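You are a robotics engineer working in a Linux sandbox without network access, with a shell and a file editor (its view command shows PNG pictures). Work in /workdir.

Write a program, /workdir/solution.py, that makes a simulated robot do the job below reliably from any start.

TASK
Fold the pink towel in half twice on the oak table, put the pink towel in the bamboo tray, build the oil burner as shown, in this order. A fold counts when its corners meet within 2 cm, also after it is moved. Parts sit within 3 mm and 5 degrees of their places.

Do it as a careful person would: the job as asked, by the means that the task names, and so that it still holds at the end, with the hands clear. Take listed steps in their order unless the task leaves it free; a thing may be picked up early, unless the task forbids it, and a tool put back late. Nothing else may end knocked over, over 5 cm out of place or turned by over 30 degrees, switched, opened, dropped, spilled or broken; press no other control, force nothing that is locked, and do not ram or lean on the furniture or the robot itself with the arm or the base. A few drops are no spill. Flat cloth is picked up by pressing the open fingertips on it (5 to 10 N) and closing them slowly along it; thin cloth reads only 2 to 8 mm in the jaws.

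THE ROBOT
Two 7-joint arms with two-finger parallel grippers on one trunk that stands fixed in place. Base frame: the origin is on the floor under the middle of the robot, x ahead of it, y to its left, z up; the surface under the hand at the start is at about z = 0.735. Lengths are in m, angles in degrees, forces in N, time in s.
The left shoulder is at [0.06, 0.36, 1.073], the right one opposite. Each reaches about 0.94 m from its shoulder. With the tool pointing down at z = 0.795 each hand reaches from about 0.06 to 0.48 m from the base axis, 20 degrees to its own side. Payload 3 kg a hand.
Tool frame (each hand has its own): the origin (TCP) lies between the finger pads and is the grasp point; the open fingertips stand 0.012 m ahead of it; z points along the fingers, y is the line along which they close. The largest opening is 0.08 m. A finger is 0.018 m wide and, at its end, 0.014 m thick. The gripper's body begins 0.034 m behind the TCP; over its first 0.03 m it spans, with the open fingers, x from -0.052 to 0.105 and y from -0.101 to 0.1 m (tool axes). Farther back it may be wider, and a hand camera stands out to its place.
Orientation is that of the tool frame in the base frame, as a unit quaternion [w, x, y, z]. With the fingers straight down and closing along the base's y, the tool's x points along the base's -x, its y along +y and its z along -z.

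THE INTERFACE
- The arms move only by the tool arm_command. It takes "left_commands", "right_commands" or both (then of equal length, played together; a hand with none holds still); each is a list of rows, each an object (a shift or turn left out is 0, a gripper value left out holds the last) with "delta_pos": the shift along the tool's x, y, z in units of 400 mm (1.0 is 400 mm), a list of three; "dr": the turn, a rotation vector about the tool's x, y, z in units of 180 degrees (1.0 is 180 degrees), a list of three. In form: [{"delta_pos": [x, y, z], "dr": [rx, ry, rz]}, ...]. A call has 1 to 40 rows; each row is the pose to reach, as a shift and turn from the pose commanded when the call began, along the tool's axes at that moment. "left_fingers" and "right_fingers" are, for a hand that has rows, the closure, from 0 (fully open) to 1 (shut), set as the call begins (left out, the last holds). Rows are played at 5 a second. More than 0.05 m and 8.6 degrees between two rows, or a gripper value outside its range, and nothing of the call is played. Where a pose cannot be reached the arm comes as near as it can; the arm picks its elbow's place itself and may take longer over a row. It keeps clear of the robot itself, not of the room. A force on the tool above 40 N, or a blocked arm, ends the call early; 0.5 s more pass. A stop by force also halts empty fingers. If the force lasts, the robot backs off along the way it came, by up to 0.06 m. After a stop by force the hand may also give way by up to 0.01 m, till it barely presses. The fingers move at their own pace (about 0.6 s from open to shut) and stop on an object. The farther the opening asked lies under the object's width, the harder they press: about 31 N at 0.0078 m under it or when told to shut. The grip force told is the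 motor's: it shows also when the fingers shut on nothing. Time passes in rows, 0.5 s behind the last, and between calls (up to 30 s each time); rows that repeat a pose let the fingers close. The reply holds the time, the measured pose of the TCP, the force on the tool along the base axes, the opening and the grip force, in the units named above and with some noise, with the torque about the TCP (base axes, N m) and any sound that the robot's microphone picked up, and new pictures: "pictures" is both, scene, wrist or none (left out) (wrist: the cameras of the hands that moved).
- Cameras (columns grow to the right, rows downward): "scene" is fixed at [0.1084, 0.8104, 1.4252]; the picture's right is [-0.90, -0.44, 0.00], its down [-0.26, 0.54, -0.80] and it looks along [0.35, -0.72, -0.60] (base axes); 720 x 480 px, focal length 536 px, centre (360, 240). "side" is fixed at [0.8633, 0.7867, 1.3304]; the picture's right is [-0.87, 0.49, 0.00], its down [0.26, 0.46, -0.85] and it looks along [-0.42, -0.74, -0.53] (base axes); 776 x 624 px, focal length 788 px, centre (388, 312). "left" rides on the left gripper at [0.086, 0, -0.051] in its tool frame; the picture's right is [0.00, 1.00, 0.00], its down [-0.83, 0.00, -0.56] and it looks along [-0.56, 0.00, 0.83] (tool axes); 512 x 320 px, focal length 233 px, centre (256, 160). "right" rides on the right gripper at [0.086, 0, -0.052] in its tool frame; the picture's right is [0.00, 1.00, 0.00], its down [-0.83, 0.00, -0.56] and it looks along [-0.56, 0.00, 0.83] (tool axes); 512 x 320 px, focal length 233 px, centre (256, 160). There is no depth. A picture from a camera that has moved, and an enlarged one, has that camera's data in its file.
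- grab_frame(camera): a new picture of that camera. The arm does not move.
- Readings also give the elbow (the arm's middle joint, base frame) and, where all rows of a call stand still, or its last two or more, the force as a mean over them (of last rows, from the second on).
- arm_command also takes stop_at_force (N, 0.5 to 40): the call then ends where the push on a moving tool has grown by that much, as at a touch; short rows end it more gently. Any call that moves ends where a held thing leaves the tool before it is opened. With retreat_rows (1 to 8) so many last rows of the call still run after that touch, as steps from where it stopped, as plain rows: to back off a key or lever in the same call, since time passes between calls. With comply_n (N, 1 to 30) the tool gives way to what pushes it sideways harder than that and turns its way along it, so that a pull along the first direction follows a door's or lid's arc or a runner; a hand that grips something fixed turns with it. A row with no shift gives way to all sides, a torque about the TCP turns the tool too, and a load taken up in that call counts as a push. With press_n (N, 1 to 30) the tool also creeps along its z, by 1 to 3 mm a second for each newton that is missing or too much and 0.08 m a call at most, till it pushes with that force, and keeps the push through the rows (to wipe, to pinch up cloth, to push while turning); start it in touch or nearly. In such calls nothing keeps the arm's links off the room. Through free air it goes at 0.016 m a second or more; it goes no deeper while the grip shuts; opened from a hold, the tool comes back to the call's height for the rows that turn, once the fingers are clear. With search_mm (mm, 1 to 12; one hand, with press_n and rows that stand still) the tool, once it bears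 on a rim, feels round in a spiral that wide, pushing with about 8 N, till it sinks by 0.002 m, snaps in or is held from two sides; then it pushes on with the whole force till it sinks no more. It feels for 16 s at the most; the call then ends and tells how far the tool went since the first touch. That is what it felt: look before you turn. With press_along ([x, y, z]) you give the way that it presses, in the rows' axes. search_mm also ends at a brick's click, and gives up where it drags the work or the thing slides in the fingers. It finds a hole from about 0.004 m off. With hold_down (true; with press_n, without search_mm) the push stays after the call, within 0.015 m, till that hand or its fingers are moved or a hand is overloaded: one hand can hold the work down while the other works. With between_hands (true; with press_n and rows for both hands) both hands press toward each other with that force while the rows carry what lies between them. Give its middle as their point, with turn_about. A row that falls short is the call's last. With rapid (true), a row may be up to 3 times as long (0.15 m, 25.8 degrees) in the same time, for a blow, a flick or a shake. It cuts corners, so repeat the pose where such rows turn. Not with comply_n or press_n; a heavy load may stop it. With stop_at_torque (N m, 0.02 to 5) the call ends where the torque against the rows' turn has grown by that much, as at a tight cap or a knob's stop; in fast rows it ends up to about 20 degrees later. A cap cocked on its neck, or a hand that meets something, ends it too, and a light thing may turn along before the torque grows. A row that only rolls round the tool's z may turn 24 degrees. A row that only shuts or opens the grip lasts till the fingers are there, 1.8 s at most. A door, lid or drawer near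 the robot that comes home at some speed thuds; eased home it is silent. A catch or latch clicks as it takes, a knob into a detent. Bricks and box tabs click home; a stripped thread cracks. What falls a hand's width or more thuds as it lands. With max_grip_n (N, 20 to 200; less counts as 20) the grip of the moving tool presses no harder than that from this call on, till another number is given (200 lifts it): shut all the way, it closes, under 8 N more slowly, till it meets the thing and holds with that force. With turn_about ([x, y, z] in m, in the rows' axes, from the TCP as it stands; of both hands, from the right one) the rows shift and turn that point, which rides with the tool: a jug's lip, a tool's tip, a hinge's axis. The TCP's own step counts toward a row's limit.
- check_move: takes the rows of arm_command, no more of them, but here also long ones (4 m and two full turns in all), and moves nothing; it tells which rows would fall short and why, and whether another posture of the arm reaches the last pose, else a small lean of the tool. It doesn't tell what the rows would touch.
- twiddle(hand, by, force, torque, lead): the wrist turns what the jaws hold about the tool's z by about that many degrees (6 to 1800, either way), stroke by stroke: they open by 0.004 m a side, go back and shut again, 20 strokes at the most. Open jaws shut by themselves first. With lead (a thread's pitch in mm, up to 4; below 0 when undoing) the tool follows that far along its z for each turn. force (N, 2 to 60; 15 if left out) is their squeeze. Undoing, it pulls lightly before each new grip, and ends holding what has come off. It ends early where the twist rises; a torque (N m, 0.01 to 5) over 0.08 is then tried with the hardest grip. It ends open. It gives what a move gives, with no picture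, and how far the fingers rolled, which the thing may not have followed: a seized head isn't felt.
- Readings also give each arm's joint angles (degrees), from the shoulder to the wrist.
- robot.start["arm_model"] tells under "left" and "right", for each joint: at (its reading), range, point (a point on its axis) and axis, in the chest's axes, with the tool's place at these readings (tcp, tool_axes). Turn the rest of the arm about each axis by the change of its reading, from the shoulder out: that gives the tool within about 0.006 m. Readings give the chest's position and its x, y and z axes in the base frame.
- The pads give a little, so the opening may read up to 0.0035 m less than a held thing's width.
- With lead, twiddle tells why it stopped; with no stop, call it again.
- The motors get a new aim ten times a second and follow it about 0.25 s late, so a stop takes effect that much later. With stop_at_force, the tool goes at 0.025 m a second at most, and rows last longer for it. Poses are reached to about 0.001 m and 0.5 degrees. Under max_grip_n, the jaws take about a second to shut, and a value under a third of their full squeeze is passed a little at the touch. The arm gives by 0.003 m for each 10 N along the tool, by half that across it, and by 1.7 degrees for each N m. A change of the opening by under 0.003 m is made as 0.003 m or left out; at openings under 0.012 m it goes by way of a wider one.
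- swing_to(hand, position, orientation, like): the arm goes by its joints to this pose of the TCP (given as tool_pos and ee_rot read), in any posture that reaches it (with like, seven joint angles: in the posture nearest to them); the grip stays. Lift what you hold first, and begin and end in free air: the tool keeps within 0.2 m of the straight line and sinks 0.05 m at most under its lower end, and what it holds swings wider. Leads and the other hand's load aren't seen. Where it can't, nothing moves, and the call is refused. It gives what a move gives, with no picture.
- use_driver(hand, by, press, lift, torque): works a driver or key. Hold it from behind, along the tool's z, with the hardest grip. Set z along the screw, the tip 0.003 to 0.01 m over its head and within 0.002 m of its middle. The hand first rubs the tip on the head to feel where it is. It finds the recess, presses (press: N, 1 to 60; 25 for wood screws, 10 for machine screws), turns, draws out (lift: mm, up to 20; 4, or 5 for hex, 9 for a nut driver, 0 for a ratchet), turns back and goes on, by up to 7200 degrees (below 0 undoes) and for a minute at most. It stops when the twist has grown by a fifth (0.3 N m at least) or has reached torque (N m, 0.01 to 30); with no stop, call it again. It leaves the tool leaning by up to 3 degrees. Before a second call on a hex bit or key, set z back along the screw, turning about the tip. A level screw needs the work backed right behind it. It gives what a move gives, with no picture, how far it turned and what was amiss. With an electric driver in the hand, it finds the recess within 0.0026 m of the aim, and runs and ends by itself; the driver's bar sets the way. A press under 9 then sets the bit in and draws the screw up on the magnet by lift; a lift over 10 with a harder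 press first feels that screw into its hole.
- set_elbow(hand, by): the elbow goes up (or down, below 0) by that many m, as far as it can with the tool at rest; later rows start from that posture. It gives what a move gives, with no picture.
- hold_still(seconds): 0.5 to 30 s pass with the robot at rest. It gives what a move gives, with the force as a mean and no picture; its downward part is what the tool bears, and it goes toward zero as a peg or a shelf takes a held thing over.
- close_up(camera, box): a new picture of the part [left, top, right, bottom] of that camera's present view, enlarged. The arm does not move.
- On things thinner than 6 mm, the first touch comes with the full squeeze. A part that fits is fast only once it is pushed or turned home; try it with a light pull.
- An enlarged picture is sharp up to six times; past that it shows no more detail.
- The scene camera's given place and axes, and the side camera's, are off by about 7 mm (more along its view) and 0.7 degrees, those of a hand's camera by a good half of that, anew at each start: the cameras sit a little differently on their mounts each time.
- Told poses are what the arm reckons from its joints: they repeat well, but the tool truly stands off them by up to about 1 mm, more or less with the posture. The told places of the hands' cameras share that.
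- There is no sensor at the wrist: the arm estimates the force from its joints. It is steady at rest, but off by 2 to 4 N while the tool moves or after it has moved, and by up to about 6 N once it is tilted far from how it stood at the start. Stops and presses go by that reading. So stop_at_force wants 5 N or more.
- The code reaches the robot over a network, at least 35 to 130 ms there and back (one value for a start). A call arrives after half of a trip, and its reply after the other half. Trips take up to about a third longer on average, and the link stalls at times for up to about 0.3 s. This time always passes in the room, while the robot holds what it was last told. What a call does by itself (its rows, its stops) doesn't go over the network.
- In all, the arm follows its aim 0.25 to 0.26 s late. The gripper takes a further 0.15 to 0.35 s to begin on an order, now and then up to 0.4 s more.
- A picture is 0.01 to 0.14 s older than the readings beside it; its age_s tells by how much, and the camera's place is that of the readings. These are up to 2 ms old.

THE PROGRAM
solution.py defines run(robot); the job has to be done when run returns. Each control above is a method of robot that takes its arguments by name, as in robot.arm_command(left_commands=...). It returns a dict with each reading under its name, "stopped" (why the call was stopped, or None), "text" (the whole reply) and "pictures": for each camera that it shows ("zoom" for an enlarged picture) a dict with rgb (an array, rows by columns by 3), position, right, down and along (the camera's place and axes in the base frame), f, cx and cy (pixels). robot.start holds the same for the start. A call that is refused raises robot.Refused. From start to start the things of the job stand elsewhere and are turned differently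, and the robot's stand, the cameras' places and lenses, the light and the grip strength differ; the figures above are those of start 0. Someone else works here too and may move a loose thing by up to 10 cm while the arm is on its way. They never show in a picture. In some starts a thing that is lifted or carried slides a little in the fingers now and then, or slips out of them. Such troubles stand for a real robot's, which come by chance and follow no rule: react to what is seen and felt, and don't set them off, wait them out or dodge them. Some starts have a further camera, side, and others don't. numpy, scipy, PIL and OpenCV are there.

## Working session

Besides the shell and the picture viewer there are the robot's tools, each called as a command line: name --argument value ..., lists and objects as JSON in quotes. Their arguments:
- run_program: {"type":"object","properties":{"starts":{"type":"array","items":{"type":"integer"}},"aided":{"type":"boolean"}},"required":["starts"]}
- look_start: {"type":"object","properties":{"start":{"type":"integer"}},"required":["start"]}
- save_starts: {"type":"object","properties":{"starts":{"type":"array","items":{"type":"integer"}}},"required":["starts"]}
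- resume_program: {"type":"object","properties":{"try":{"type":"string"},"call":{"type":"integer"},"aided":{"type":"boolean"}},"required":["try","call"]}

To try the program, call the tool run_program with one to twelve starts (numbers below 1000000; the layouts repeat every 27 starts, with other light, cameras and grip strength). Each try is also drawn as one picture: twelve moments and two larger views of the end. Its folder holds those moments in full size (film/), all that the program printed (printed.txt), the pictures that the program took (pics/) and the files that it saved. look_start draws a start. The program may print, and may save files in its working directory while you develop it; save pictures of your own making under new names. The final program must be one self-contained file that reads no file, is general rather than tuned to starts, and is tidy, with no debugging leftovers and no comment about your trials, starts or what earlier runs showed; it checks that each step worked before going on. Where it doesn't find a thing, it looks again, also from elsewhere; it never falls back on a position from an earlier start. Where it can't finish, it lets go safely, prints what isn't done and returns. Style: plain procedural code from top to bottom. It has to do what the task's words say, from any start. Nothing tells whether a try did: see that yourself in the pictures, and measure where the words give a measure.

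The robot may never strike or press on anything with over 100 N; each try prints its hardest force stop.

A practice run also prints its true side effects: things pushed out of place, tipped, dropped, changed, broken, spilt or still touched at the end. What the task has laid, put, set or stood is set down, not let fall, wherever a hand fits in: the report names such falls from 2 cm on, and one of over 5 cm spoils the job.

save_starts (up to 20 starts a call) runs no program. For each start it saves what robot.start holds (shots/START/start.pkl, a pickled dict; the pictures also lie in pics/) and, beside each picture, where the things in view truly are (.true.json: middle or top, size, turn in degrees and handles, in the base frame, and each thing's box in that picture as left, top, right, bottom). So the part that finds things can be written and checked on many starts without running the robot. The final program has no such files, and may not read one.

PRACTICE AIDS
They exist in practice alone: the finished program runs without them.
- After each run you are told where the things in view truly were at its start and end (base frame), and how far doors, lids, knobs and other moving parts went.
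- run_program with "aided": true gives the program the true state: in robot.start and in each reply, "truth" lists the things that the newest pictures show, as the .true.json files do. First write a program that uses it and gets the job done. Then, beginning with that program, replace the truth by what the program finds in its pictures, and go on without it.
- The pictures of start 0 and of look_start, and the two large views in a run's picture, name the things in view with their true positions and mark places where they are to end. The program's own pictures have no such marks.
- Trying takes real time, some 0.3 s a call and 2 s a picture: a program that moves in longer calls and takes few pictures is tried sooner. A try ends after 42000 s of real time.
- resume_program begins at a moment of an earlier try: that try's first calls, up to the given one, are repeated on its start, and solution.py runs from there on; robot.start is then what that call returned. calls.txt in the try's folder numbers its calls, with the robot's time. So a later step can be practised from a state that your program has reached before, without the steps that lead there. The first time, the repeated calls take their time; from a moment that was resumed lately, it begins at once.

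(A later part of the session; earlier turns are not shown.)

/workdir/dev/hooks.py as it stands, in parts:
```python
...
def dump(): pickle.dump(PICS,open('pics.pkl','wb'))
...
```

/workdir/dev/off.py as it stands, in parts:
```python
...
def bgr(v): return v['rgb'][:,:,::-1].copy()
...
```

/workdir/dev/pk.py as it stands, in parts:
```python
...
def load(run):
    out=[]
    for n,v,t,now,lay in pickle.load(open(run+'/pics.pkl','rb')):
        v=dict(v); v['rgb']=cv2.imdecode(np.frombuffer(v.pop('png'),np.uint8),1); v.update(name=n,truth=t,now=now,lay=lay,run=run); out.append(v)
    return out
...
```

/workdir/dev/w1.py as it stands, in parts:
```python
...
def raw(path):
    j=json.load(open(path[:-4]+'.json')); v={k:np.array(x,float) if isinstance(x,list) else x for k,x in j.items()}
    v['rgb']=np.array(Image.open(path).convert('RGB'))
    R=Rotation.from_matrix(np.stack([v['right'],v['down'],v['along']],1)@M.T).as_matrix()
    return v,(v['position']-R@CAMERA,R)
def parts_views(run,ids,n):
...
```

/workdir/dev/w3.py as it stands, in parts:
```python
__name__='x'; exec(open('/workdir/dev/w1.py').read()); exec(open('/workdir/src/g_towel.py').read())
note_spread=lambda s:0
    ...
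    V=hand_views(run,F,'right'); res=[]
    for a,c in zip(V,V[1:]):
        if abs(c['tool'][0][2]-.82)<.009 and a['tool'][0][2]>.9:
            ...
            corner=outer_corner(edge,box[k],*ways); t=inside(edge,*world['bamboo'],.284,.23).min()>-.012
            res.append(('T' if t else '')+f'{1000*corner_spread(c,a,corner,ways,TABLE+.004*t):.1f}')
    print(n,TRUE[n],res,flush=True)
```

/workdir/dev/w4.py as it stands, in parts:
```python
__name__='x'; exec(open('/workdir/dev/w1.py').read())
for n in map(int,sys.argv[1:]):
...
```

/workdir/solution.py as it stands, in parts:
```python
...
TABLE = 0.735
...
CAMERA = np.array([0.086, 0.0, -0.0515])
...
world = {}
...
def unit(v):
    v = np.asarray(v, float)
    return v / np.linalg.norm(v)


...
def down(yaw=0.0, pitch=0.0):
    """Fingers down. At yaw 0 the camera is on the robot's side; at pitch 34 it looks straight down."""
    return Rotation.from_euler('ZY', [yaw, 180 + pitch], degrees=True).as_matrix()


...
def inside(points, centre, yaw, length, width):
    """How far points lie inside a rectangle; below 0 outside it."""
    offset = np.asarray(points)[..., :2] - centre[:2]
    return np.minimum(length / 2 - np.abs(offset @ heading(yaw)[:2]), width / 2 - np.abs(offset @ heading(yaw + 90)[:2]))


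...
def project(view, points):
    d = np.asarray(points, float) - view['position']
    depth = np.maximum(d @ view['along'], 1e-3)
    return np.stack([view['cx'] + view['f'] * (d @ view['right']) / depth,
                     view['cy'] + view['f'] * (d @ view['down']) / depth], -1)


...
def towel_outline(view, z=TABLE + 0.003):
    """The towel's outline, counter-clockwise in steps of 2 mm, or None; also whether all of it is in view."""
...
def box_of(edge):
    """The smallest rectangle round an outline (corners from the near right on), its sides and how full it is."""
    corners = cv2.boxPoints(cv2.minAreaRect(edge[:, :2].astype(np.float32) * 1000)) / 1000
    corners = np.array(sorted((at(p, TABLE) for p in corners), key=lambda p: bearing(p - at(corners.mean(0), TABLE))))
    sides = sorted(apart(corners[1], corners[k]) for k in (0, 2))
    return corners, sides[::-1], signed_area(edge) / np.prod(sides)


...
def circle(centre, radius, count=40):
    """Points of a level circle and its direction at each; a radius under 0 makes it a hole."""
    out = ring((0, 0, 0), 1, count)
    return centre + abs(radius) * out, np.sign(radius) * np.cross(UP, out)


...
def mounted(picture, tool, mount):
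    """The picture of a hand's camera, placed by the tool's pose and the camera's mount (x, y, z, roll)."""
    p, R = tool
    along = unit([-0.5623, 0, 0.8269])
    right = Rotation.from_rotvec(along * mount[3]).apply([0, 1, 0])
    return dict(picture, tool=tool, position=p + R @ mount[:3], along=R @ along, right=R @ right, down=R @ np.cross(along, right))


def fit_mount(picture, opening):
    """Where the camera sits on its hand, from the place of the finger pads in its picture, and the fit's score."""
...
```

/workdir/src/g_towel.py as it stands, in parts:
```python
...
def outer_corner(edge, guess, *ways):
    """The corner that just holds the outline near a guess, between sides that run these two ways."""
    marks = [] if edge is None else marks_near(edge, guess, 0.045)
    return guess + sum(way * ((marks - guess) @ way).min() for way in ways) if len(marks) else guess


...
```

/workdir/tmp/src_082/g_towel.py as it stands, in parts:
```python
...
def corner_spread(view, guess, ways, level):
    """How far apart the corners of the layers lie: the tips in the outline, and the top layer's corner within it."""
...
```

run_program --starts '[224,225,226,227,228,229,230,231,232,233,235,243]'

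```text
start 224: the program ran to its end; ended at 1357 s after 684 calls; force stops 1, the hardest at 50 N; side effects: none; picture: runs/089_start224/film.png
truly, at the start (base frame, m): pink towel middle [0.531, -0.011, 0.754], its own corners [[0.498, 0.057, 0.738], [0.431, -0.084, 0.738], [0.66, -0.074, 0.739], [0.541, 0.123, 0.738]], 33% lying open; oak table top [0.635, -0.04, 0.735], turned -90.0 degrees; bamboo tray top [0.495, -0.385, 0.74], turned -90.0 degrees; burner base middle [0.563, 0.295, 0.746], turned -90.0 degrees; unlit tealight middle [0.483, 0.228, 0.747], turned -147.0 degrees; burner chimney middle [0.391, 0.335, 0.773], turned -169.0 degrees; oil dish middle [0.396, 0.109, 0.745], turned 22.0 degrees; geranium oil bottle middle [0.681, 0.257, 0.765], turned 138.0 degrees; geranium oil bottle middle [0.33, 0.258, 0.765], turned 41.0 degrees; burner parts tray middle [0.485, 0.305, 0.739], turned -90.0 degrees; bamboo tray middle [0.495, -0.385, 0.745], turned -90.0 degrees; oil burner leaflet middle [0.848, -0.075, 0.868], turned -93.0 degrees
truly, at the end (base frame, m): pink towel middle [0.503, -0.375, 0.752], its own corners [[0.596, -0.453, 0.753], [0.591, -0.453, 0.747], [0.582, -0.457, 0.746], [0.584, -0.457, 0.764]], 26% lying open; oak table top [0.635, -0.04, 0.735], turned -90.0 degrees; bamboo tray top [0.495, -0.385, 0.74], turned -90.0 degrees; burner base middle [0.555, 0.3, 0.746], turned -98.0 degrees; unlit tealight middle [0.554, 0.301, 0.755], turned -57.0 degrees; burner chimney middle [0.554, 0.301, 0.781], turned -172.0 degrees; oil dish middle [0.554, 0.301, 0.818], turned 54.0 degrees; geranium oil bottle middle [0.546, 0.241, 0.777], turned 85.0 degrees; geranium oil bottle middle [0.563, 0.36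, 0.777], turned -26.0 degrees; bamboo tray middle [0.495, -0.385, 0.745], turned -90.0 degrees; burner parts tray middle [0.485, 0.305, 0.739], turned -90.0 degrees
truly, parts that move: foot soak pump slides from 0 (shut) to 13 (open) mm: -0 at the start, -0 to -0 on the way, -0 at the end

start 225: the program ran to its end; ended at 2762 s after 1353 calls; force stops 4, the hardest at 40 N; side effects: none; picture: runs/089_start225/film.png
truly, at the start (base frame, m): pink towel middle [0.551, -0.072, 0.755], its own corners [[0.557, -0.003, 0.738], [0.43, -0.088, 0.738], [0.632, -0.184, 0.74], [0.612, 0.028, 0.738]], 32% lying open; oak table top [0.635, -0.09, 0.735], turned -90.0 degrees; bamboo tray top [0.495, -0.435, 0.74], turned -90.0 degrees; burner base middle [0.639, 0.158, 0.746], turned -91.0 degrees; unlit tealight middle [0.477, 0.103, 0.747], turned -171.0 degrees; burner chimney middle [0.54, 0.225, 0.773], turned -91.0 degrees; oil dish middle [0.407, 0.398, 0.745], turned -107.0 degrees; geranium oil bottle middle [0.376, 0.122, 0.765], turned -135.0 degrees; geranium oil bottle middle [0.47, 0.206, 0.769], turned -174.0 degrees; burner parts tray middle [0.561, 0.17, 0.739], turned -91.0 degrees; bamboo tray middle [0.495, -0.435, 0.745], turned -90.0 degrees; oil burner leaflet middle [0.844, -0.188, 0.868], turned -93.0 degrees
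truly, at the end (base frame, m): pink towel middle [0.506, -0.43, 0.752], its own corners [[0.595, -0.502, 0.748], [0.608, -0.503, 0.753], [0.595, -0.51, 0.766], [0.59, -0.501, 0.743]], 27% lying open; oak table top [0.635, -0.09, 0.735], turned -90.0 degrees; bamboo tray top [0.495, -0.435, 0.74], turned -90.0 degrees; burner base middle [0.639, 0.166, 0.746], turned -94.0 degrees; unlit tealight middle [0.639, 0.166, 0.755], turned -84.0 degrees; burner chimney middle [0.639, 0.166, 0.781], turned -93.0 degrees; oil dish middle [0.639, 0.166, 0.818], turned -20.0 degrees; geranium oil bottle middle [0.643, 0.226, 0.777], turned -167.0 degrees; geranium oil bottle middle [0.635, 0.106, 0.777], turned 156.0 degrees; bamboo tray middle [0.495, -0.435, 0.745], turned -90.0 degrees; face scrub tube middle [0.564, -0.862, 1.125], turned -179.0 degrees; face scrub tube middle [0.647, -0.86, 1.125], turned -179.0 degrees; day cream jar middle [0.349, -0.872, 1.077], turned -179.0 degrees; face scrub tube middle [0.726, -0.86, 1.125], turned 179.0 degrees
truly, parts that move: till cash drawer slides from 0 (shut) to 300 (open) mm: 0 at the start, 0 to 0 on the way, 0 at the end

start 226: the program ran to its end; ended at 2429 s after 1187 calls; force stops 16, the hardest at 81 N; side effects: none; picture: runs/089_start226/film.png
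truly, at the start (base frame, m): pink towel middle [0.553, -0.009, 0.754], its own corners [[0.543, 0.056, 0.738], [0.433, -0.047, 0.738], [0.654, -0.102, 0.739], [0.618, 0.11, 0.739]], 34% lying open; oak table top [0.685, 0.01, 0.735], turned -90.0 degrees; bamboo tray top [0.545, -0.335, 0.74], turned -90.0 degrees; burner base middle [0.582, 0.377, 0.746], turned -124.0 degrees; unlit tealight middle [0.657, 0.183, 0.743], turned -113.0 degrees; burner chimney middle [0.494, 0.53, 0.769], turned -52.0 degrees; oil dish middle [0.514, 0.128, 0.745], turned 178.0 degrees; geranium oil bottle middle [0.359, 0.279, 0.765], turned 31.0 degrees; geranium oil bottle middle [0.428, 0.43, 0.769], turned 120.0 degrees; burner parts tray middle [0.535, 0.355, 0.739], turned -90.0 degrees; oil burner leaflet middle [0.833, 0.064, 0.868], turned -97.0 degrees; bamboo tray middle [0.545, -0.335, 0.745], turned -90.0 degrees
truly, at the end (base frame, m): pink towel middle [0.553, -0.329, 0.752], its own corners [[0.637, -0.408, 0.762], [0.639, -0.399, 0.743], [0.641, -0.407, 0.751], [0.653, -0.403, 0.754]], 27% lying open; oak table top [0.685, 0.01, 0.735], turned -90.0 degrees; bamboo tray top [0.546, -0.334, 0.74], turned -90.0 degrees; burner base middle [0.583, 0.378, 0.746], turned -124.0 degrees; unlit tealight middle [0.584, 0.378, 0.755], turned -133.0 degrees; burner chimney middle [0.583, 0.378, 0.781], turned -51.0 degrees; oil dish middle [0.582, 0.378, 0.818], turned 128.0 degrees; geranium oil bottle middle [0.617, 0.429, 0.777], turned -29.0 degrees; geranium oil bottle middle [0.549, 0.328, 0.777], turned 60.0 degrees; day cream jar middle [0.399, -0.773, 1.077], turned -179.0 degrees; face scrub tube middle [0.697, -0.76, 1.125], turned -179.0 degrees; face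 scrub tube middle [0.526, -0.823, 1.125], turned 178.0 degrees; burner parts tray middle [0.535, 0.355, 0.739], turned -90.0 degrees; day cream jar middle [0.307, -0.775, 1.077], turned -61.0 degrees; bamboo tray middle [0.546, -0.334, 0.745], turned -90.0 degrees; face scrub tube middle [0.775, -0.761, 1.125], turned 179.0 degrees

start 227: the program ran to its end; ended at 1066 s after 546 calls; force stops 1, the hardest at 40 N; side effects: none; picture: runs/089_start227/film.png
truly, at the start (base frame, m): pink towel middle [0.479, -0.098, 0.754], its own corners [[0.451, -0.036, 0.738], [0.38, -0.173, 0.738], [0.612, -0.16, 0.74], [0.484, 0.032, 0.738]], 33% lying open; oak table top [0.635, -0.09, 0.735], turned -90.0 degrees; bamboo tray top [0.495, -0.435, 0.74], turned -90.0 degrees; burner base middle [0.583, 0.275, 0.746], turned 96.0 degrees; unlit tealight middle [0.46, 0.323, 0.747], turned -176.0 degrees; burner chimney middle [0.376, 0.414, 0.769], turned 147.0 degrees; oil dish middle [0.376, 0.013, 0.745], turned 127.0 degrees; geranium oil bottle middle [0.399, 0.293, 0.769], turned -108.0 degrees; geranium oil bottle middle [0.362, 0.085, 0.765], turned 163.0 degrees; burner parts tray middle [0.511, 0.263, 0.739], turned -91.0 degrees; oil burner leaflet middle [0.775, 0.042, 0.868], turned -90.0 degrees; bamboo tray middle [0.495, -0.435, 0.745], turned -90.0 degrees
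truly, at the end (base frame, m): pink towel middle [0.509, -0.424, 0.751], its own corners [[0.587, -0.504, 0.763], [0.594, -0.502, 0.744], [0.598, -0.503, 0.751], [0.601, -0.503, 0.757]], 26% lying open; oak table top [0.635, -0.09, 0.735], turned -90.0 degrees; bamboo tray top [0.495, -0.435, 0.74], turned -90.0 degrees; burner base middle [0.579, 0.274, 0.746], turned 96.0 degrees; unlit tealight middle [0.578, 0.274, 0.755], turned -156.0 degrees; burner chimney middle [0.579, 0.275, 0.781], turned 147.0 degrees; oil dish middle [0.578, 0.274, 0.818], turned 178.0 degrees; geranium oil bottle middle [0.584, 0.214, 0.777], turned -128.0 degrees; geranium oil bottle middle [0.572, 0.334, 0.777], turned 142.0 degrees; bamboo tray middle [0.495, -0.435, 0.745], turned -90.0 degrees; burner parts tray middle [0.511, 0.263, 0.739], turned -91.0 degrees
truly, parts that move: foot soak pump slides from 0 (shut) to 13 (open) mm: -0 at the start, -0 to -0 on the way, -0 at the end; till cash drawer slides from 0 (shut) to 300 (open) mm: 0 at the start, 0 to 0 on the way, 0 at the end

start 228: the program ran to its end; ended at 583 s after 299 calls; force stops 1, the hardest at 40 N; side effects: none; picture: runs/089_start228/film.png
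truly, at the start (base frame, m): pink towel middle [0.645, -0.095, 0.754], its own corners [[0.635, -0.026, 0.738], [0.527, -0.135, 0.738], [0.746, -0.19, 0.74], [0.712, 0.035, 0.74]], 35% lying open; oak table top [0.735, -0.04, 0.735], turned -90.0 degrees; bamboo tray top [0.595, -0.385, 0.74], turned -90.0 degrees; burner base middle [0.69, 0.205, 0.746], turned -97.0 degrees; unlit tealight middle [0.692, 0.462, 0.743], turned 35.0 degrees; burner chimney middle [0.598, 0.282, 0.773], turned -97.0 degrees; oil dish middle [0.483, 0.424, 0.745], turned -68.0 degrees; geranium oil bottle middle [0.424, 0.231, 0.765], turned 85.0 degrees; geranium oil bottle middle [0.608, 0.22, 0.769], turned -83.0 degrees; burner parts tray middle [0.613, 0.225, 0.739], turned -97.0 degrees; bamboo tray middle [0.595, -0.385, 0.745], turned -90.0 degrees; oil burner leaflet middle [0.884, -0.159, 0.868], turned -93.0 degrees
truly, at the end (base frame, m): pink towel middle [0.607, -0.38, 0.752], its own corners [[0.695, -0.457, 0.762], [0.69, -0.458, 0.743], [0.698, -0.455, 0.748], [0.7, -0.454, 0.754]], 26% lying open; oak table top [0.735, -0.04, 0.735], turned -90.0 degrees; bamboo tray top [0.595, -0.385, 0.74], turned -90.0 degrees; burner base middle [0.685, 0.203, 0.746], turned -99.0 degrees; unlit tealight middle [0.686, 0.203, 0.755], turned 113.0 degrees; burner chimney middle [0.686, 0.204, 0.781], turned -100.0 degrees; oil dish middle [0.686, 0.204, 0.818], turned -119.0 degrees; geranium oil bottle middle [0.675, 0.145, 0.777], turned 45.0 degrees; geranium oil bottle middle [0.694, 0.262, 0.777], turned -112.0 degrees; till cash key middle [0.309, 0.687, 1.074], slid to -0.0 (shut 0.0, open 0.002); bamboo tray middle [0.595, -0.385, 0.745], turned -90.0 degrees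; burner parts tray middle [0.614, 0.225, 0.739], turned -97.0 degrees
truly, parts that move: till cash key slides from 0 (shut) to 2 (open) mm: -0 at the start, -0 to -0 on the way, -0 at the end; till cash drawer slides from 0 (shut) to 300 (open) mm: 0 at the start, 0 to 0 on the way, 0 at the end

start 229: the program ran to its end; ended at 1575 s after 803 calls; force stops 4, the hardest at 55 N; side effects: none; picture: runs/089_start229/film.png
truly, at the start (base frame, m): pink towel middle [0.66, -0.145, 0.753], its own corners [[0.641, -0.077, 0.738], [0.547, -0.199, 0.738], [0.773, -0.227, 0.739], [0.696, -0.009, 0.738]], 35% lying open; oak table top [0.785, -0.09, 0.735], turned -90.0 degrees; bamboo tray top [0.645, -0.435, 0.74], turned -90.0 degrees; burner base middle [0.729, 0.251, 0.746], turned -87.0 degrees; unlit tealight middle [0.527, 0.056, 0.743], turned -152.0 degrees; burner chimney middle [0.715, 0.432, 0.769], turned -150.0 degrees; oil dish middle [0.466, 0.2, 0.745], turned 27.0 degrees; geranium oil bottle middle [0.552, 0.298, 0.769], turned 139.0 degrees; geranium oil bottle middle [0.478, 0.28, 0.765], turned 111.0 degrees; burner parts tray middle [0.651, 0.257, 0.739], turned -87.0 degrees; oil burner leaflet middle [0.973, -0.213, 0.868], turned -81.0 degrees; till cash key middle [0.359, 0.637, 1.074], slid to -0.0 (shut 0.0, open 0.002); bamboo tray middle [0.645, -0.435, 0.745], turned -90.0 degrees
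truly, at the end (base frame, m): pink towel middle [0.658, -0.421, 0.751], its own corners [[0.747, -0.503, 0.751], [0.745, -0.504, 0.745], [0.733, -0.505, 0.743], [0.734, -0.507, 0.764]], 26% lying open; oak table top [0.785, -0.09, 0.735], turned -90.0 degrees; bamboo tray top [0.645, -0.435, 0.74], turned -90.0 degrees; burner base middle [0.73, 0.252, 0.746], turned -87.0 degrees; unlit tealight middle [0.73, 0.252, 0.755], turned -131.0 degrees; burner chimney middle [0.731, 0.253, 0.781], turned -151.0 degrees; oil dish middle [0.73, 0.253, 0.818], turned 96.0 degrees; geranium oil bottle middle [0.733, 0.192, 0.777], turned 109.0 degrees; geranium oil bottle middle [0.727, 0.313, 0.777], turned 80.0 degrees; till cash key middle [0.359, 0.637, 1.074], slid to -0.0 (shut 0.0, open 0.002); till five key middle [0.239, 0.683, 1.088], slid to -0.0 (shut 0.0, open 0.002); till one key middle [0.215, 0.66, 1.081], slid to -0.0 (shut 0.0, open 0.002); bamboo tray middle [0.645, -0.435, 0.745], turned -90.0 degrees; till cash drawer middle [0.24, 0.685, 0.956], slid to 0.0 (shut 0.0, open 0.3); day cream jar middle [0.499, -0.872, 1.077], turned -179.0 degrees; day cream jar middle [0.407, -0.874, 1.077], turned -61.0 degrees
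truly, parts that move: till cash key slides from 0 (shut) to 2 (open) mm: -0 at the start, -0 to -0 on the way, -0 at the end; till one key slides from 0 (shut) to 2 (open) mm: -0 at the start, -0 to -0 on the way, -0 at the end; till five key slides from 0 (shut) to 2 (open) mm: -0 at the start, -0 to -0 on the way, -0 at the end; till cash drawer slides from 0 (shut) to 300 (open) mm: 0 at the start, 0 to 0 on the way, 0 at the end

start 230: the program ran to its end; ended at 3027 s after 1372 calls; force stops 2, the hardest at 52 N; side effects: none; picture: runs/089_start230/film.png
truly, at the start (base frame, m): pink towel middle [0.593, 0.059, 0.754], its own corners [[0.547, 0.117, 0.738], [0.511, -0.035, 0.738], [0.724, 0.027, 0.74], [0.595, 0.181, 0.751]], 32% lying open; oak table top [0.635, 0.06, 0.735], turned -90.0 degrees; bamboo tray top [0.495, -0.285, 0.74], turned -90.0 degrees; burner base middle [0.618, 0.281, 0.746], turned -89.0 degrees; unlit tealight middle [0.499, 0.272, 0.747], turned 32.0 degrees; burner chimney middle [0.516, 0.343, 0.773], turned -89.0 degrees; oil dish middle [0.338, 0.194, 0.745], turned 5.0 degrees; geranium oil bottle middle [0.365, 0.315, 0.765], turned 80.0 degrees; geranium oil bottle middle [0.386, 0.573, 0.765], turned -41.0 degrees; burner parts tray middle [0.54, 0.289, 0.739], turned -89.0 degrees; bamboo tray middle [0.495, -0.285, 0.745], turned -90.0 degrees; oil burner leaflet middle [0.839, 0.117, 0.868], turned -92.0 degrees
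truly, at the end (base frame, m): pink towel middle [0.485, 0.026, 0.742], its own corners [[0.343, 0.219, 0.742], [0.416, -0.142, 0.738], [0.526, -0.165, 0.752], [0.561, 0.221, 0.75]], 76% lying open; oak table top [0.635, 0.06, 0.735], turned -90.0 degrees; bamboo tray top [0.503, -0.283, 0.74], turned -91.0 degrees; burner base middle [0.632, 0.28, 0.746], turned -84.0 degrees; unlit tealight middle [0.508, 0.311, 0.747], turned 27.0 degrees; burner chimney middle [0.518, 0.443, 0.769], turned -88.0 degrees; oil dish middle [0.438, 0.503, 0.745], turned 145.0 degrees; geranium oil bottle middle [0.399, 0.423, 0.765], turned 80.0 degrees; geranium oil bottle middle [0.386, 0.573, 0.765], turned -41.0 degrees; face scrub tube middle [0.564, -0.712, 1.125], turned -179.0 degrees; face scrub tube middle [0.647, -0.71, 1.125], turned -179.0 degrees; face scrub tube middle [0.726, -0.71, 1.125], turned 179.0 degrees; face scrub tube middle [0.646, -0.772, 1.125], turned 178.0 degrees; face scrub tube middle [0.728, -0.772, 1.125], turned -178.0 degrees; rose toner bottle middle [0.508, -0.713, 0.832], turned 167.0 degrees; rose toner bottle middle [0.585, -0.715, 0.832], turned 142.0 degrees
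Not done: folding the towel and putting it in the tray; building the oil burner. Reason: the towel could not be spread out and folded

start 231: the program ran to its end; ended at 535 s after 279 calls; force stops 2, the hardest at 50 N; side effects: none; picture: runs/089_start231/film.png
truly, at the start (base frame, m): pink towel middle [0.628, -0.097, 0.754], its own corners [[0.618, -0.023, 0.738], [0.508, -0.133, 0.738], [0.723, -0.195, 0.739], [0.734, 0.019, 0.739]], 34% lying open; oak table top [0.735, -0.04, 0.735], turned -90.0 degrees; bamboo tray top [0.595, -0.385, 0.74], turned -90.0 degrees; burner base middle [0.719, 0.21, 0.746], turned -115.0 degrees; unlit tealight middle [0.65, 0.242, 0.747], turned -100.0 degrees; burner chimney middle [0.478, 0.502, 0.769], turned 103.0 degrees; oil dish middle [0.51, 0.043, 0.745], turned -36.0 degrees; geranium oil bottle middle [0.438, 0.323, 0.765], turned 140.0 degrees; geranium oil bottle middle [0.672, 0.51, 0.765], turned -151.0 degrees; burner parts tray middle [0.653, 0.252, 0.739], turned -115.0 degrees; bamboo tray middle [0.595, -0.385, 0.745], turned -90.0 degrees
truly, at the end (base frame, m): pink towel middle [0.603, -0.382, 0.751], its own corners [[0.683, -0.455, 0.762], [0.687, -0.458, 0.744], [0.692, -0.461, 0.752], [0.698, -0.458, 0.758]], 26% lying open; oak table top [0.735, -0.04, 0.735], turned -90.0 degrees; bamboo tray top [0.595, -0.385, 0.74], turned -90.0 degrees; burner base middle [0.722, 0.214, 0.746], turned -115.0 degrees; burner chimney middle [0.722, 0.214, 0.781], turned 63.0 degrees; oil dish middle [0.723, 0.214, 0.818], turned 73.0 degrees; geranium oil bottle middle [0.698, 0.16, 0.777], turned 83.0 degrees; geranium oil bottle middle [0.747, 0.269, 0.777],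 turned 149.0 degrees; bamboo tray middle [0.595, -0.385, 0.745], turned -90.0 degrees; burner parts tray middle [0.653, 0.253, 0.739], turned -115.0 degrees
truly, parts that move: till cash drawer slides from 0 (shut) to 300 (open) mm: 0 at the start, 0 to 0 on the way, 0 at the end

start 232: the program ran to its end; ended at 850 s after 433 calls; force stops 3, the hardest at 54 N; side effects: none; picture: runs/089_start232/film.png
truly, at the start (base frame, m): pink towel middle [0.591, -0.156, 0.753], its own corners [[0.556, -0.091, 0.738], [0.495, -0.235, 0.738], [0.723, -0.213, 0.739], [0.623, -0.021, 0.74]], 33% lying open; oak table top [0.685, -0.09, 0.735], turned -90.0 degrees; bamboo tray top [0.545, -0.435, 0.74], turned -90.0 degrees; burner base middle [0.714, 0.289, 0.746], turned -115.0 degrees; unlit tealight middle [0.564, 0.286, 0.747], turned 138.0 degrees; burner chimney middle [0.442, 0.022, 0.769], turned -174.0 degrees; oil dish middle [0.643, 0.341, 0.749], turned -117.0 degrees; geranium oil bottle middle [0.444, 0.391, 0.765], turned 10.0 degrees; geranium oil bottle middle [0.644, 0.433, 0.769], turned 162.0 degrees; burner parts tray middle [0.648, 0.332, 0.739], turned -115.0 degrees; oil burner leaflet middle [0.89, -0.062, 0.868], turned -94.0 degrees; bamboo tray middle [0.545, -0.435, 0.745], turned -90.0 degrees
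truly, at the end (base frame, m): pink towel middle [0.554, -0.429, 0.752], its own corners [[0.632, -0.504, 0.743], [0.637, -0.507, 0.762], [0.648, -0.504, 0.753], [0.647, -0.506, 0.744]], 26% lying open; oak table top [0.685, -0.09, 0.735], turned -90.0 degrees; bamboo tray top [0.545, -0.435, 0.74], turned -90.0 degrees; burner base middle [0.711, 0.291, 0.746], turned -123.0 degrees; unlit tealight middle [0.711, 0.291, 0.755], turned -140.0 degrees; burner chimney middle [0.711, 0.291, 0.781], turned -172.0 degrees; oil dish middle [0.711, 0.292, 0.818], turned -27.0 degrees; geranium oil bottle middle [0.678, 0.241, 0.777], turned -51.0 degrees; geranium oil bottle middle [0.744, 0.341, 0.777], turned 102.0 degrees; bamboo tray middle [0.545, -0.435, 0.745], turned -90.0 degrees; burner parts tray middle [0.648, 0.332, 0.739], turned -115.0 degrees; face scrub tube middle [0.614, -0.862, 1.125], turned -179.0 degrees; day cream jar middle [0.399, -0.872, 1.077], turned -179.0 degrees; face scrub tube middle [0.697, -0.86, 1.125], turned -179.0 degrees; till five key middle [0.139, 0.683, 1.088], slid to -0.0 (shut 0.0, open 0.002)
truly, parts that move: till five key slides from 0 (shut) to 2 (open) mm: -0 at the start, -0 to -0 on the way, -0 at the end

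start 233: the program ran to its end; ended at 1013 s after 539 calls; force stops 7, the hardest at 65 N; side effects: none; picture: runs/089_start233/film.png
truly, at the start (base frame, m): pink towel middle [0.54, -0.086, 0.754], its own corners [[0.5, -0.027, 0.738], [0.451, -0.173, 0.738], [0.673, -0.125, 0.739], [0.537, 0.054, 0.739]], 34% lying open; oak table top [0.685, -0.09, 0.735], turned -90.0 degrees; bamboo tray top [0.545, -0.435, 0.74], turned -90.0 degrees; burner base middle [0.613, 0.245, 0.746], turned -90.0 degrees; unlit tealight middle [0.519, 0.125, 0.743], turned -59.0 degrees; burner chimney middle [0.448, 0.308, 0.773], turned 38.0 degrees; oil dish middle [0.456, 0.449, 0.745], turned -140.0 degrees; geranium oil bottle middle [0.506, 0.231, 0.769], turned -164.0 degrees; geranium oil bottle middle [0.4, 0.045, 0.765], turned 172.0 degrees; oil burner leaflet middle [0.853, -0.162, 0.868], turned -98.0 degrees; burner parts tray middle [0.535, 0.255, 0.739], turned -90.0 degrees; bamboo tray middle [0.545, -0.435, 0.745], turned -90.0 degrees; till cash key middle [0.259, 0.637, 1.074], slid to -0.0 (shut 0.0, open 0.002)
truly, at the end (base frame, m): pink towel middle [0.562, -0.424, 0.752], its own corners [[0.652, -0.499, 0.75], [0.65, -0.507, 0.766], [0.636, -0.503, 0.775], [0.638, -0.506, 0.743]], 26% lying open; oak table top [0.685, -0.09, 0.735], turned -90.0 degrees; bamboo tray top [0.545, -0.435, 0.74], turned -90.0 degrees; burner base middle [0.614, 0.248, 0.746], turned -90.0 degrees; unlit tealight middle [0.613, 0.248, 0.755], turned 12.0 degrees; burner chimney middle [0.614, 0.248, 0.781], turned 38.0 degrees; oil dish middle [0.614, 0.248, 0.818], turned 130.0 degrees; geranium oil bottle middle [0.613, 0.308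, 0.777], turned 166.0 degrees; geranium oil bottle middle [0.613, 0.187, 0.777], turned 133.0 degrees; till cash key middle [0.259, 0.637, 1.074], slid to -0.0 (shut 0.0, open 0.002); till void key middle [0.259, 0.706, 1.096], slid to -0.0 (shut 0.0, open 0.002); bamboo tray middle [0.545, -0.435, 0.745], turned -90.0 degrees; face scrub tube middle [0.614, -0.862, 1.125], turned -179.0 degrees; burner parts tray middle [0.535, 0.255, 0.739], turned -90.0 degrees; day cream jar middle [0.399, -0.872, 1.077], turned -179.0 degrees; face scrub tube middle [0.697, -0.86, 1.125], turned -179.0 degrees
truly, parts that move: till cash key slides from 0 (shut) to 2 (open) mm: -0 at the start, -0 to -0 on the way, -0 at the end; till void key slides from 0 (shut) to 2 (open) mm: -0 at the start, -0 to -0 on the way, -0 at the end

start 235: the program ran to its end; ended at 689 s after 348 calls; force stops 2, the hardest at 49 N; side effects: none; picture: runs/089_start235/film.png
truly, at the start (base frame, m): pink towel middle [0.52, -0.092, 0.754], its own corners [[0.53, -0.027, 0.738], [0.396, -0.103, 0.738], [0.601, -0.217, 0.739], [0.639, 0.008, 0.739]], 34% lying open; oak table top [0.635, -0.04, 0.735], turned -90.0 degrees; bamboo tray top [0.495, -0.385, 0.74], turned -90.0 degrees; burner base middle [0.62, 0.311, 0.746], turned -100.0 degrees; unlit tealight middle [0.347, 0.127, 0.743], turned 78.0 degrees; burner chimney middle [0.533, 0.393, 0.773], turned -100.0 degrees; oil dish middle [0.321, 0.236, 0.745], turned -32.0 degrees; geranium oil bottle middle [0.349, 0.37, 0.765], turned -32.0 degrees; geranium oil bottle middle [0.467, 0.344, 0.769], turned 41.0 degrees; burner parts tray middle [0.545, 0.335, 0.739], turned -100.0 degrees; oil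 burner leaflet middle [0.824, 0.012, 0.868], turned -88.0 degrees; bamboo tray middle [0.495, -0.385, 0.745], turned -90.0 degrees
truly, at the end (base frame, m): pink towel middle [0.507, -0.377, 0.752], its own corners [[0.584, -0.455, 0.764], [0.587, -0.459, 0.743], [0.593, -0.457, 0.747], [0.599, -0.457, 0.757]], 26% lying open; oak table top [0.635, -0.04, 0.735], turned -90.0 degrees; bamboo tray top [0.495, -0.385, 0.74], turned -90.0 degrees; burner base middle [0.62, 0.311, 0.746], turned -101.0 degrees; unlit tealight middle [0.619, 0.311, 0.755], turned 121.0 degrees; burner chimney middle [0.619, 0.311, 0.781], turned -110.0 degrees; oil dish middle [0.619, 0.311, 0.818], turned 4.0 degrees; geranium oil bottle middle [0.609, 0.251, 0.777], turned -71.0 degrees; geranium oil bottle middle [0.631, 0.37, 0.777], turned 1.0 degrees; face scrub tube middle [0.564, -0.812, 1.125], turned -179.0 degrees; bamboo tray middle [0.495, -0.385, 0.745], turned -90.0 degrees; face scrub tube middle [0.647, -0.81, 1.125], turned -179.0 degrees; burner parts tray middle [0.545, 0.335, 0.739], turned -100.0 degrees; face scrub tube middle [0.647, -0.872, 1.125], turned 178.0 degrees

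start 243: the program ran to its end; ended at 1964 s after 1010 calls; force stops 4, the hardest at 54 N; side effects: none; picture: runs/089_start243/film.png
truly, at the start (base frame, m): pink towel middle [0.484, -0.147, 0.753], its own corners [[0.47, -0.075, 0.738], [0.367, -0.191, 0.738], [0.59, -0.236, 0.739], [0.556, -0.022, 0.741]], 35% lying open; oak table top [0.585, -0.09, 0.735], turned -90.0 degrees; bamboo tray top [0.445, -0.435, 0.74], turned -90.0 degrees; burner base middle [0.614, 0.238, 0.746], turned -92.0 degrees; unlit tealight middle [0.39, 0.401, 0.743], turned -6.0 degrees; burner chimney middle [0.358, -0.028, 0.769], turned 52.0 degrees; oil dish middle [0.312, 0.264, 0.745], turned 124.0 degrees; geranium oil bottle middle [0.543, 0.287, 0.769], turned 17.0 degrees; geranium oil bottle middle [0.442, 0.479, 0.765], turned 49.0 degrees; oil burner leaflet middle [0.792, -0.172, 0.868], turned -92.0 degrees; burner parts tray middle [0.536, 0.251, 0.739], turned -92.0 degrees; bamboo tray middle [0.445, -0.435, 0.745], turned -90.0 degrees
truly, at the end (base frame, m): pink towel middle [0.444, -0.435, 0.753], its own corners [[0.526, -0.518, 0.745], [0.538, -0.516, 0.748], [0.522, -0.512, 0.771], [0.513, -0.517, 0.743]], 25% lying open; oak table top [0.585, -0.09, 0.735], turned -90.0 degrees; bamboo tray top [0.429, -0.442, 0.74], turned -91.0 degrees; burner base middle [0.613, 0.239, 0.746], turned -92.0 degrees; unlit tealight middle [0.614, 0.238, 0.755], turned 84.0 degrees; burner chimney middle [0.614, 0.239, 0.781], turned 52.0 degrees; oil dish middle [0.613, 0.239, 0.818], turned 154.0 degrees; geranium oil bottle middle [0.615, 0.299, 0.777], turned -14.0 degrees; geranium oil bottle middle [0.61, 0.179, 0.777],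 turned 20.0 degrees; bamboo tray middle [0.429, -0.442, 0.745], turned -91.0 degrees; burner parts tray middle [0.536, 0.251, 0.739], turned -92.0 degrees
```

```bash
cd /workdir && sed -e 's/^TRUE=.*/TRUE={int(a):dict(zip((224,225,226,227,228,229,230,231,232,233,235,243),(14.6,18.1,16.8,14,10.8,14.1,0,15.3,16,16.5,15.1,25)))[int(a)] for a in sys.argv[1:]}/; s/088_/089_/' -e "s/res.append((/res.append(F[V.index(c)].split('\/')[-1][:-10]+':'+(/" dev/w3.py > dev/w5.py && sed -i 's/for a,c in zip(V,V\[1:\]):/for i,(a,c) in enumerate(zip(V,V[1:])):/; s/F\[V.index(c)\]/F[i+1]/' dev/w5.py && (python3 dev/w5.py 224 225 226 227 228 229 > tmp/wa.txt & python3 dev/w5.py 230 231 232 233 235 243 > tmp/wb.txt; wait); cat tmp/wa.txt tmp/wb.txt; head -5 runs/089_start226/calls.txt; grep -v "s arm_command$\|s grab_frame$\|s set_elbow$" runs/089_start226/calls.txt | head -30
```

```text
224 14.6 ['191:13.4', '216:T21.3', '457:12.7', '478:T19.3', '638:18.4', '655:T15.6']
225 18.1 ['401:12.0', '421:T18.7', '664:30.0', '786:17.5', '981:25.0', '1105:24.0', '1120:17.8', '1138:T26.1', '1320:20.5', '1339:T19.8']
226 16.8 ['279:39.2', '610:20.3', '636:T22.4', '784:8.2', '803:7.0', '1154:19.8', '1173:T16.3']
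227 14 ['191:18.4', '212:T18.3', '341:27.0', '493:14.6', '512:T17.3']
228 10.8 ['206:20.5', '227:T8.2']
229 14.1 ['196:9.4', '215:T22.1', '413:19.8', '429:19.0', '444:22.9', '743:14.1', '759:17.3', '778:T17.2']
230 0 ['972:17.2', '996:T25.8', '1385:34.2']
231 15.3 ['198:16.0', '219:T16.2']
232 16 ['190:23.3', '348:12.2', '367:T14.8']
233 16.5 ['297:20.9', '314:20.7', '334:T19.2', '488:10.5', '508:T17.2']
235 15.1 ['286:12.3', '306:T16.3']
243 25 ['336:21.8', '356:T20.6', '373:T53.0', '545:24.8', '704:15.5', '726:T26.5', '969:19.4', '991:T18.3']
1 2.2 s arm_command
2 2.3 s grab_frame
3 2.5 s grab_frame
4 4.3 s arm_command
5 4.5 s grab_frame
519 1094.8 s swing_to
1057 2196.6 s swing_to
```

View /workdir/runs/089_start230/film.png

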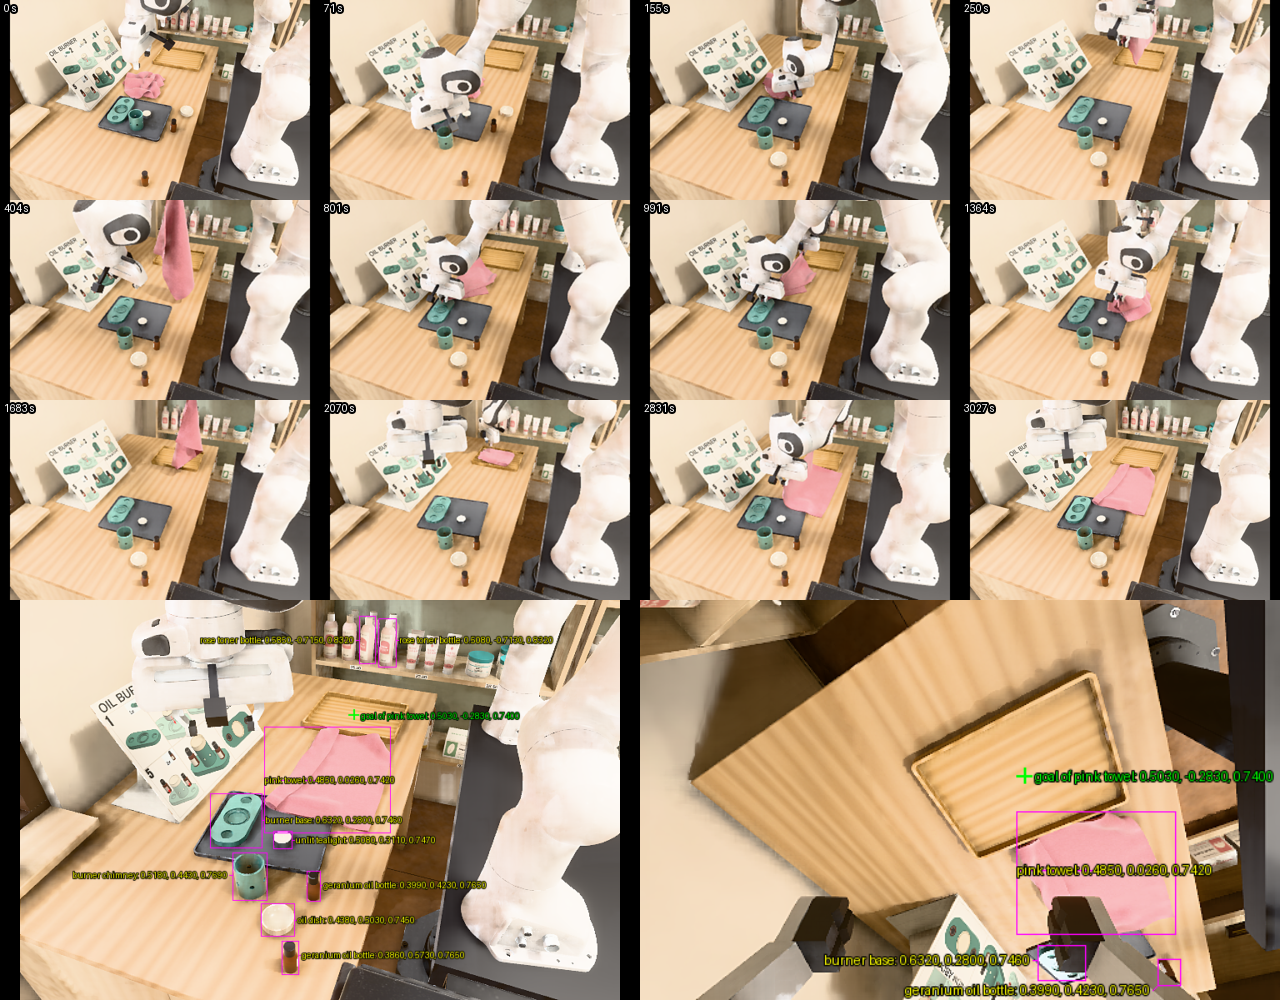

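```bash
cd /workdir && cat > dev/w6.py <<'E'
__name__='x'; exec(open('/workdir/dev/w1.py').read()); exec(open('/workdir/src/g_towel.py').read())
import pickle
# collects (overview, close) pairs from the unaided runs into tmp/pairs.pkl
def hand_views(run,files,hand):
    v0,(p0,R0)=raw(f'{run}/pics/000_{hand}.png'); D=R0.T@down(0)
    first=sorted(glob.glob(f'{run}/pics/00?_{hand}.png'))+sorted(glob.glob(f'{run}/pics/010_{hand}.png'))
    m=np.median([fit_mount(raw(f)[0],.0801)[0] for f in first],0); out=[]
    for f in files:
        v,(p,R)=raw(f); R=R@D; p=v['position']-R@CAMERA; out.append(dict(mounted(v,(p,R),m),gap=.08))
    return out
P=[]
for run in sorted(glob.glob('runs/'+sys.argv[1]+'_*')):
    n=int(run.split('start')[1]); parts_views(run,[0],n)
    F=sorted(glob.glob(run+'/pics/*_right.png'),key=lambda f:int(f.split('/')[-1].split('_')[0]))
    V=hand_views(run,F,'right')
    for i,(a,c) in enumerate(zip(V,V[1:])):
        if abs(c['tool'][0][2]-.82)<.009 and a['tool'][0][2]>.9:
            edge,whole=towel_outline(a,TABLE+.014)
            if edge is None: continue
            box,sides,fill=box_of(edge)
            if sides[0]>.24 or fill<.85: continue
            k=np.argmin(np.linalg.norm((box-c['tool'][0])[:,:2],axis=1)); ways=[unit(box[(k+w)%4]-box[k]) for w in(1,-1)]
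            corner=outer_corner(edge,box[k],*ways); t=inside(edge,*world['bamboo'],.284,.23).min()>-.03
            P.append(dict(n=n,id=int(F[i+1].split('/')[-1][:-10]),a=a,c=c,corner=corner,ways=ways,tray=t,world=dict(world),sides=sides))
pickle.dump(P,open(f'tmp/pairs{sys.argv[1]}.pkl','wb'))
E
(python3 dev/w6.py 088 & python3 dev/w6.py 089; wait)
cat > dev/w7.py <<'E'
__name__='x'; exec(open('/workdir/dev/w1.py').read()); exec(open('/workdir/src/g_towel.py').read())
import pickle
P=pickle.load(open('tmp/pairs089.pkl','rb'))
def note_spread(s): 
    global CS; CS=sys._getframe(1).f_locals['corners']
T=[]
for p in P:
    if not p['tray']: continue
    world.clear(); world.update(p['world']); s=corner_spread(p['c'],p['a'],p['corner'],p['ways'],TABLE+.004); row=[]
    for v,h in ((p['c'],50),(p['a'],25)):
        u,w=project(v,np.mean(CS,0)).astype(int); k=100/h
        im=cv2.warpAffine(bgr(v),np.array([[k,0,100-k*u+k/2-.5],[0,k,100-k*w+k/2-.5]]),(200,200),flags=cv2.INTER_CUBIC)
        for j,q in enumerate(CS): cv2.circle(im,tuple(((project(v,q)-(u,w))*k+100).astype(int)),2,(255,0,0) if j else (0,160,0),1)
        row.append(im)
    im=np.hstack(row); cv2.putText(im,f"{p['n']}:{p['id']} {s*1000:.1f}",(3,14),0,.5,(0,0,0)); T.append(im)
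while len(T)%4: T.append(T[0]*0)
cv2.imwrite('tmp/tr.png',np.vstack([np.hstack(T[i:i+4]) for i in range(0,len(T),4)]))
E
python3 dev/w7.py; grep -ho "SIDE\[hand\] \* (*half[^,]*," runs/*/solution.py | sort | uniq -c; grep -h -A4 STRIP runs/080_*/log.txt | grep -o "STRIP.*\|edge gap [0-9.]*" | tr '\n' ' ' | sed 's/STRIP/\nSTRIP/g'
```

```text
    152 SIDE[hand] * (half * along + 0.004 * back),
     15 SIDE[hand] * (half + INSET),
     51 SIDE[hand] * half * along + short * back,
      9 SIDE[hand] * half - 0.006) * along + short * back,
     19 SIDE[hand] * half - 0.008) * along + short * back,
    232 SIDE[hand] * half,

STRIP L 5,-22 R 6,-8 edge gap 7.4 
STRIP L -1,-14 R 7,-3 edge gap 7.4 
STRIP L 1,-12 R 5,-4 edge gap 9.6 
STRIP L 2,-7 R -5,-3 edge gap 8.5 
STRIP L 5,-15 R 1,-6 edge gap 7.2 
STRIP L 14,-11 R -1,-6 edge gap 7.6 
STRIP L 1,-12 R -1,-7 edge gap 7.8 
STRIP L -5,-13 R 0,-7 edge gap 8.4 
STRIP L -3,-15 R 1,-6 edge gap 7.3 
STRIP L 10,-15 R 1,-2 edge gap 7.3 
STRIP L -1,-17 R 11,-8 edge gap 7.3 
STRIP L 2,-12 R 1,-9 edge gap 6.5 
STRIP L 1,-17 R 1,-7 edge gap 8.3 
STRIP L 3,-19 R 3,-7 edge gap 8.0 
STRIP L -1,-15 R -2,-4 
STRIP L 4,-14 R 3,-2 edge gap 6.7 
STRIP L -6,-18 R 1,-9 edge gap 12.2 
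```

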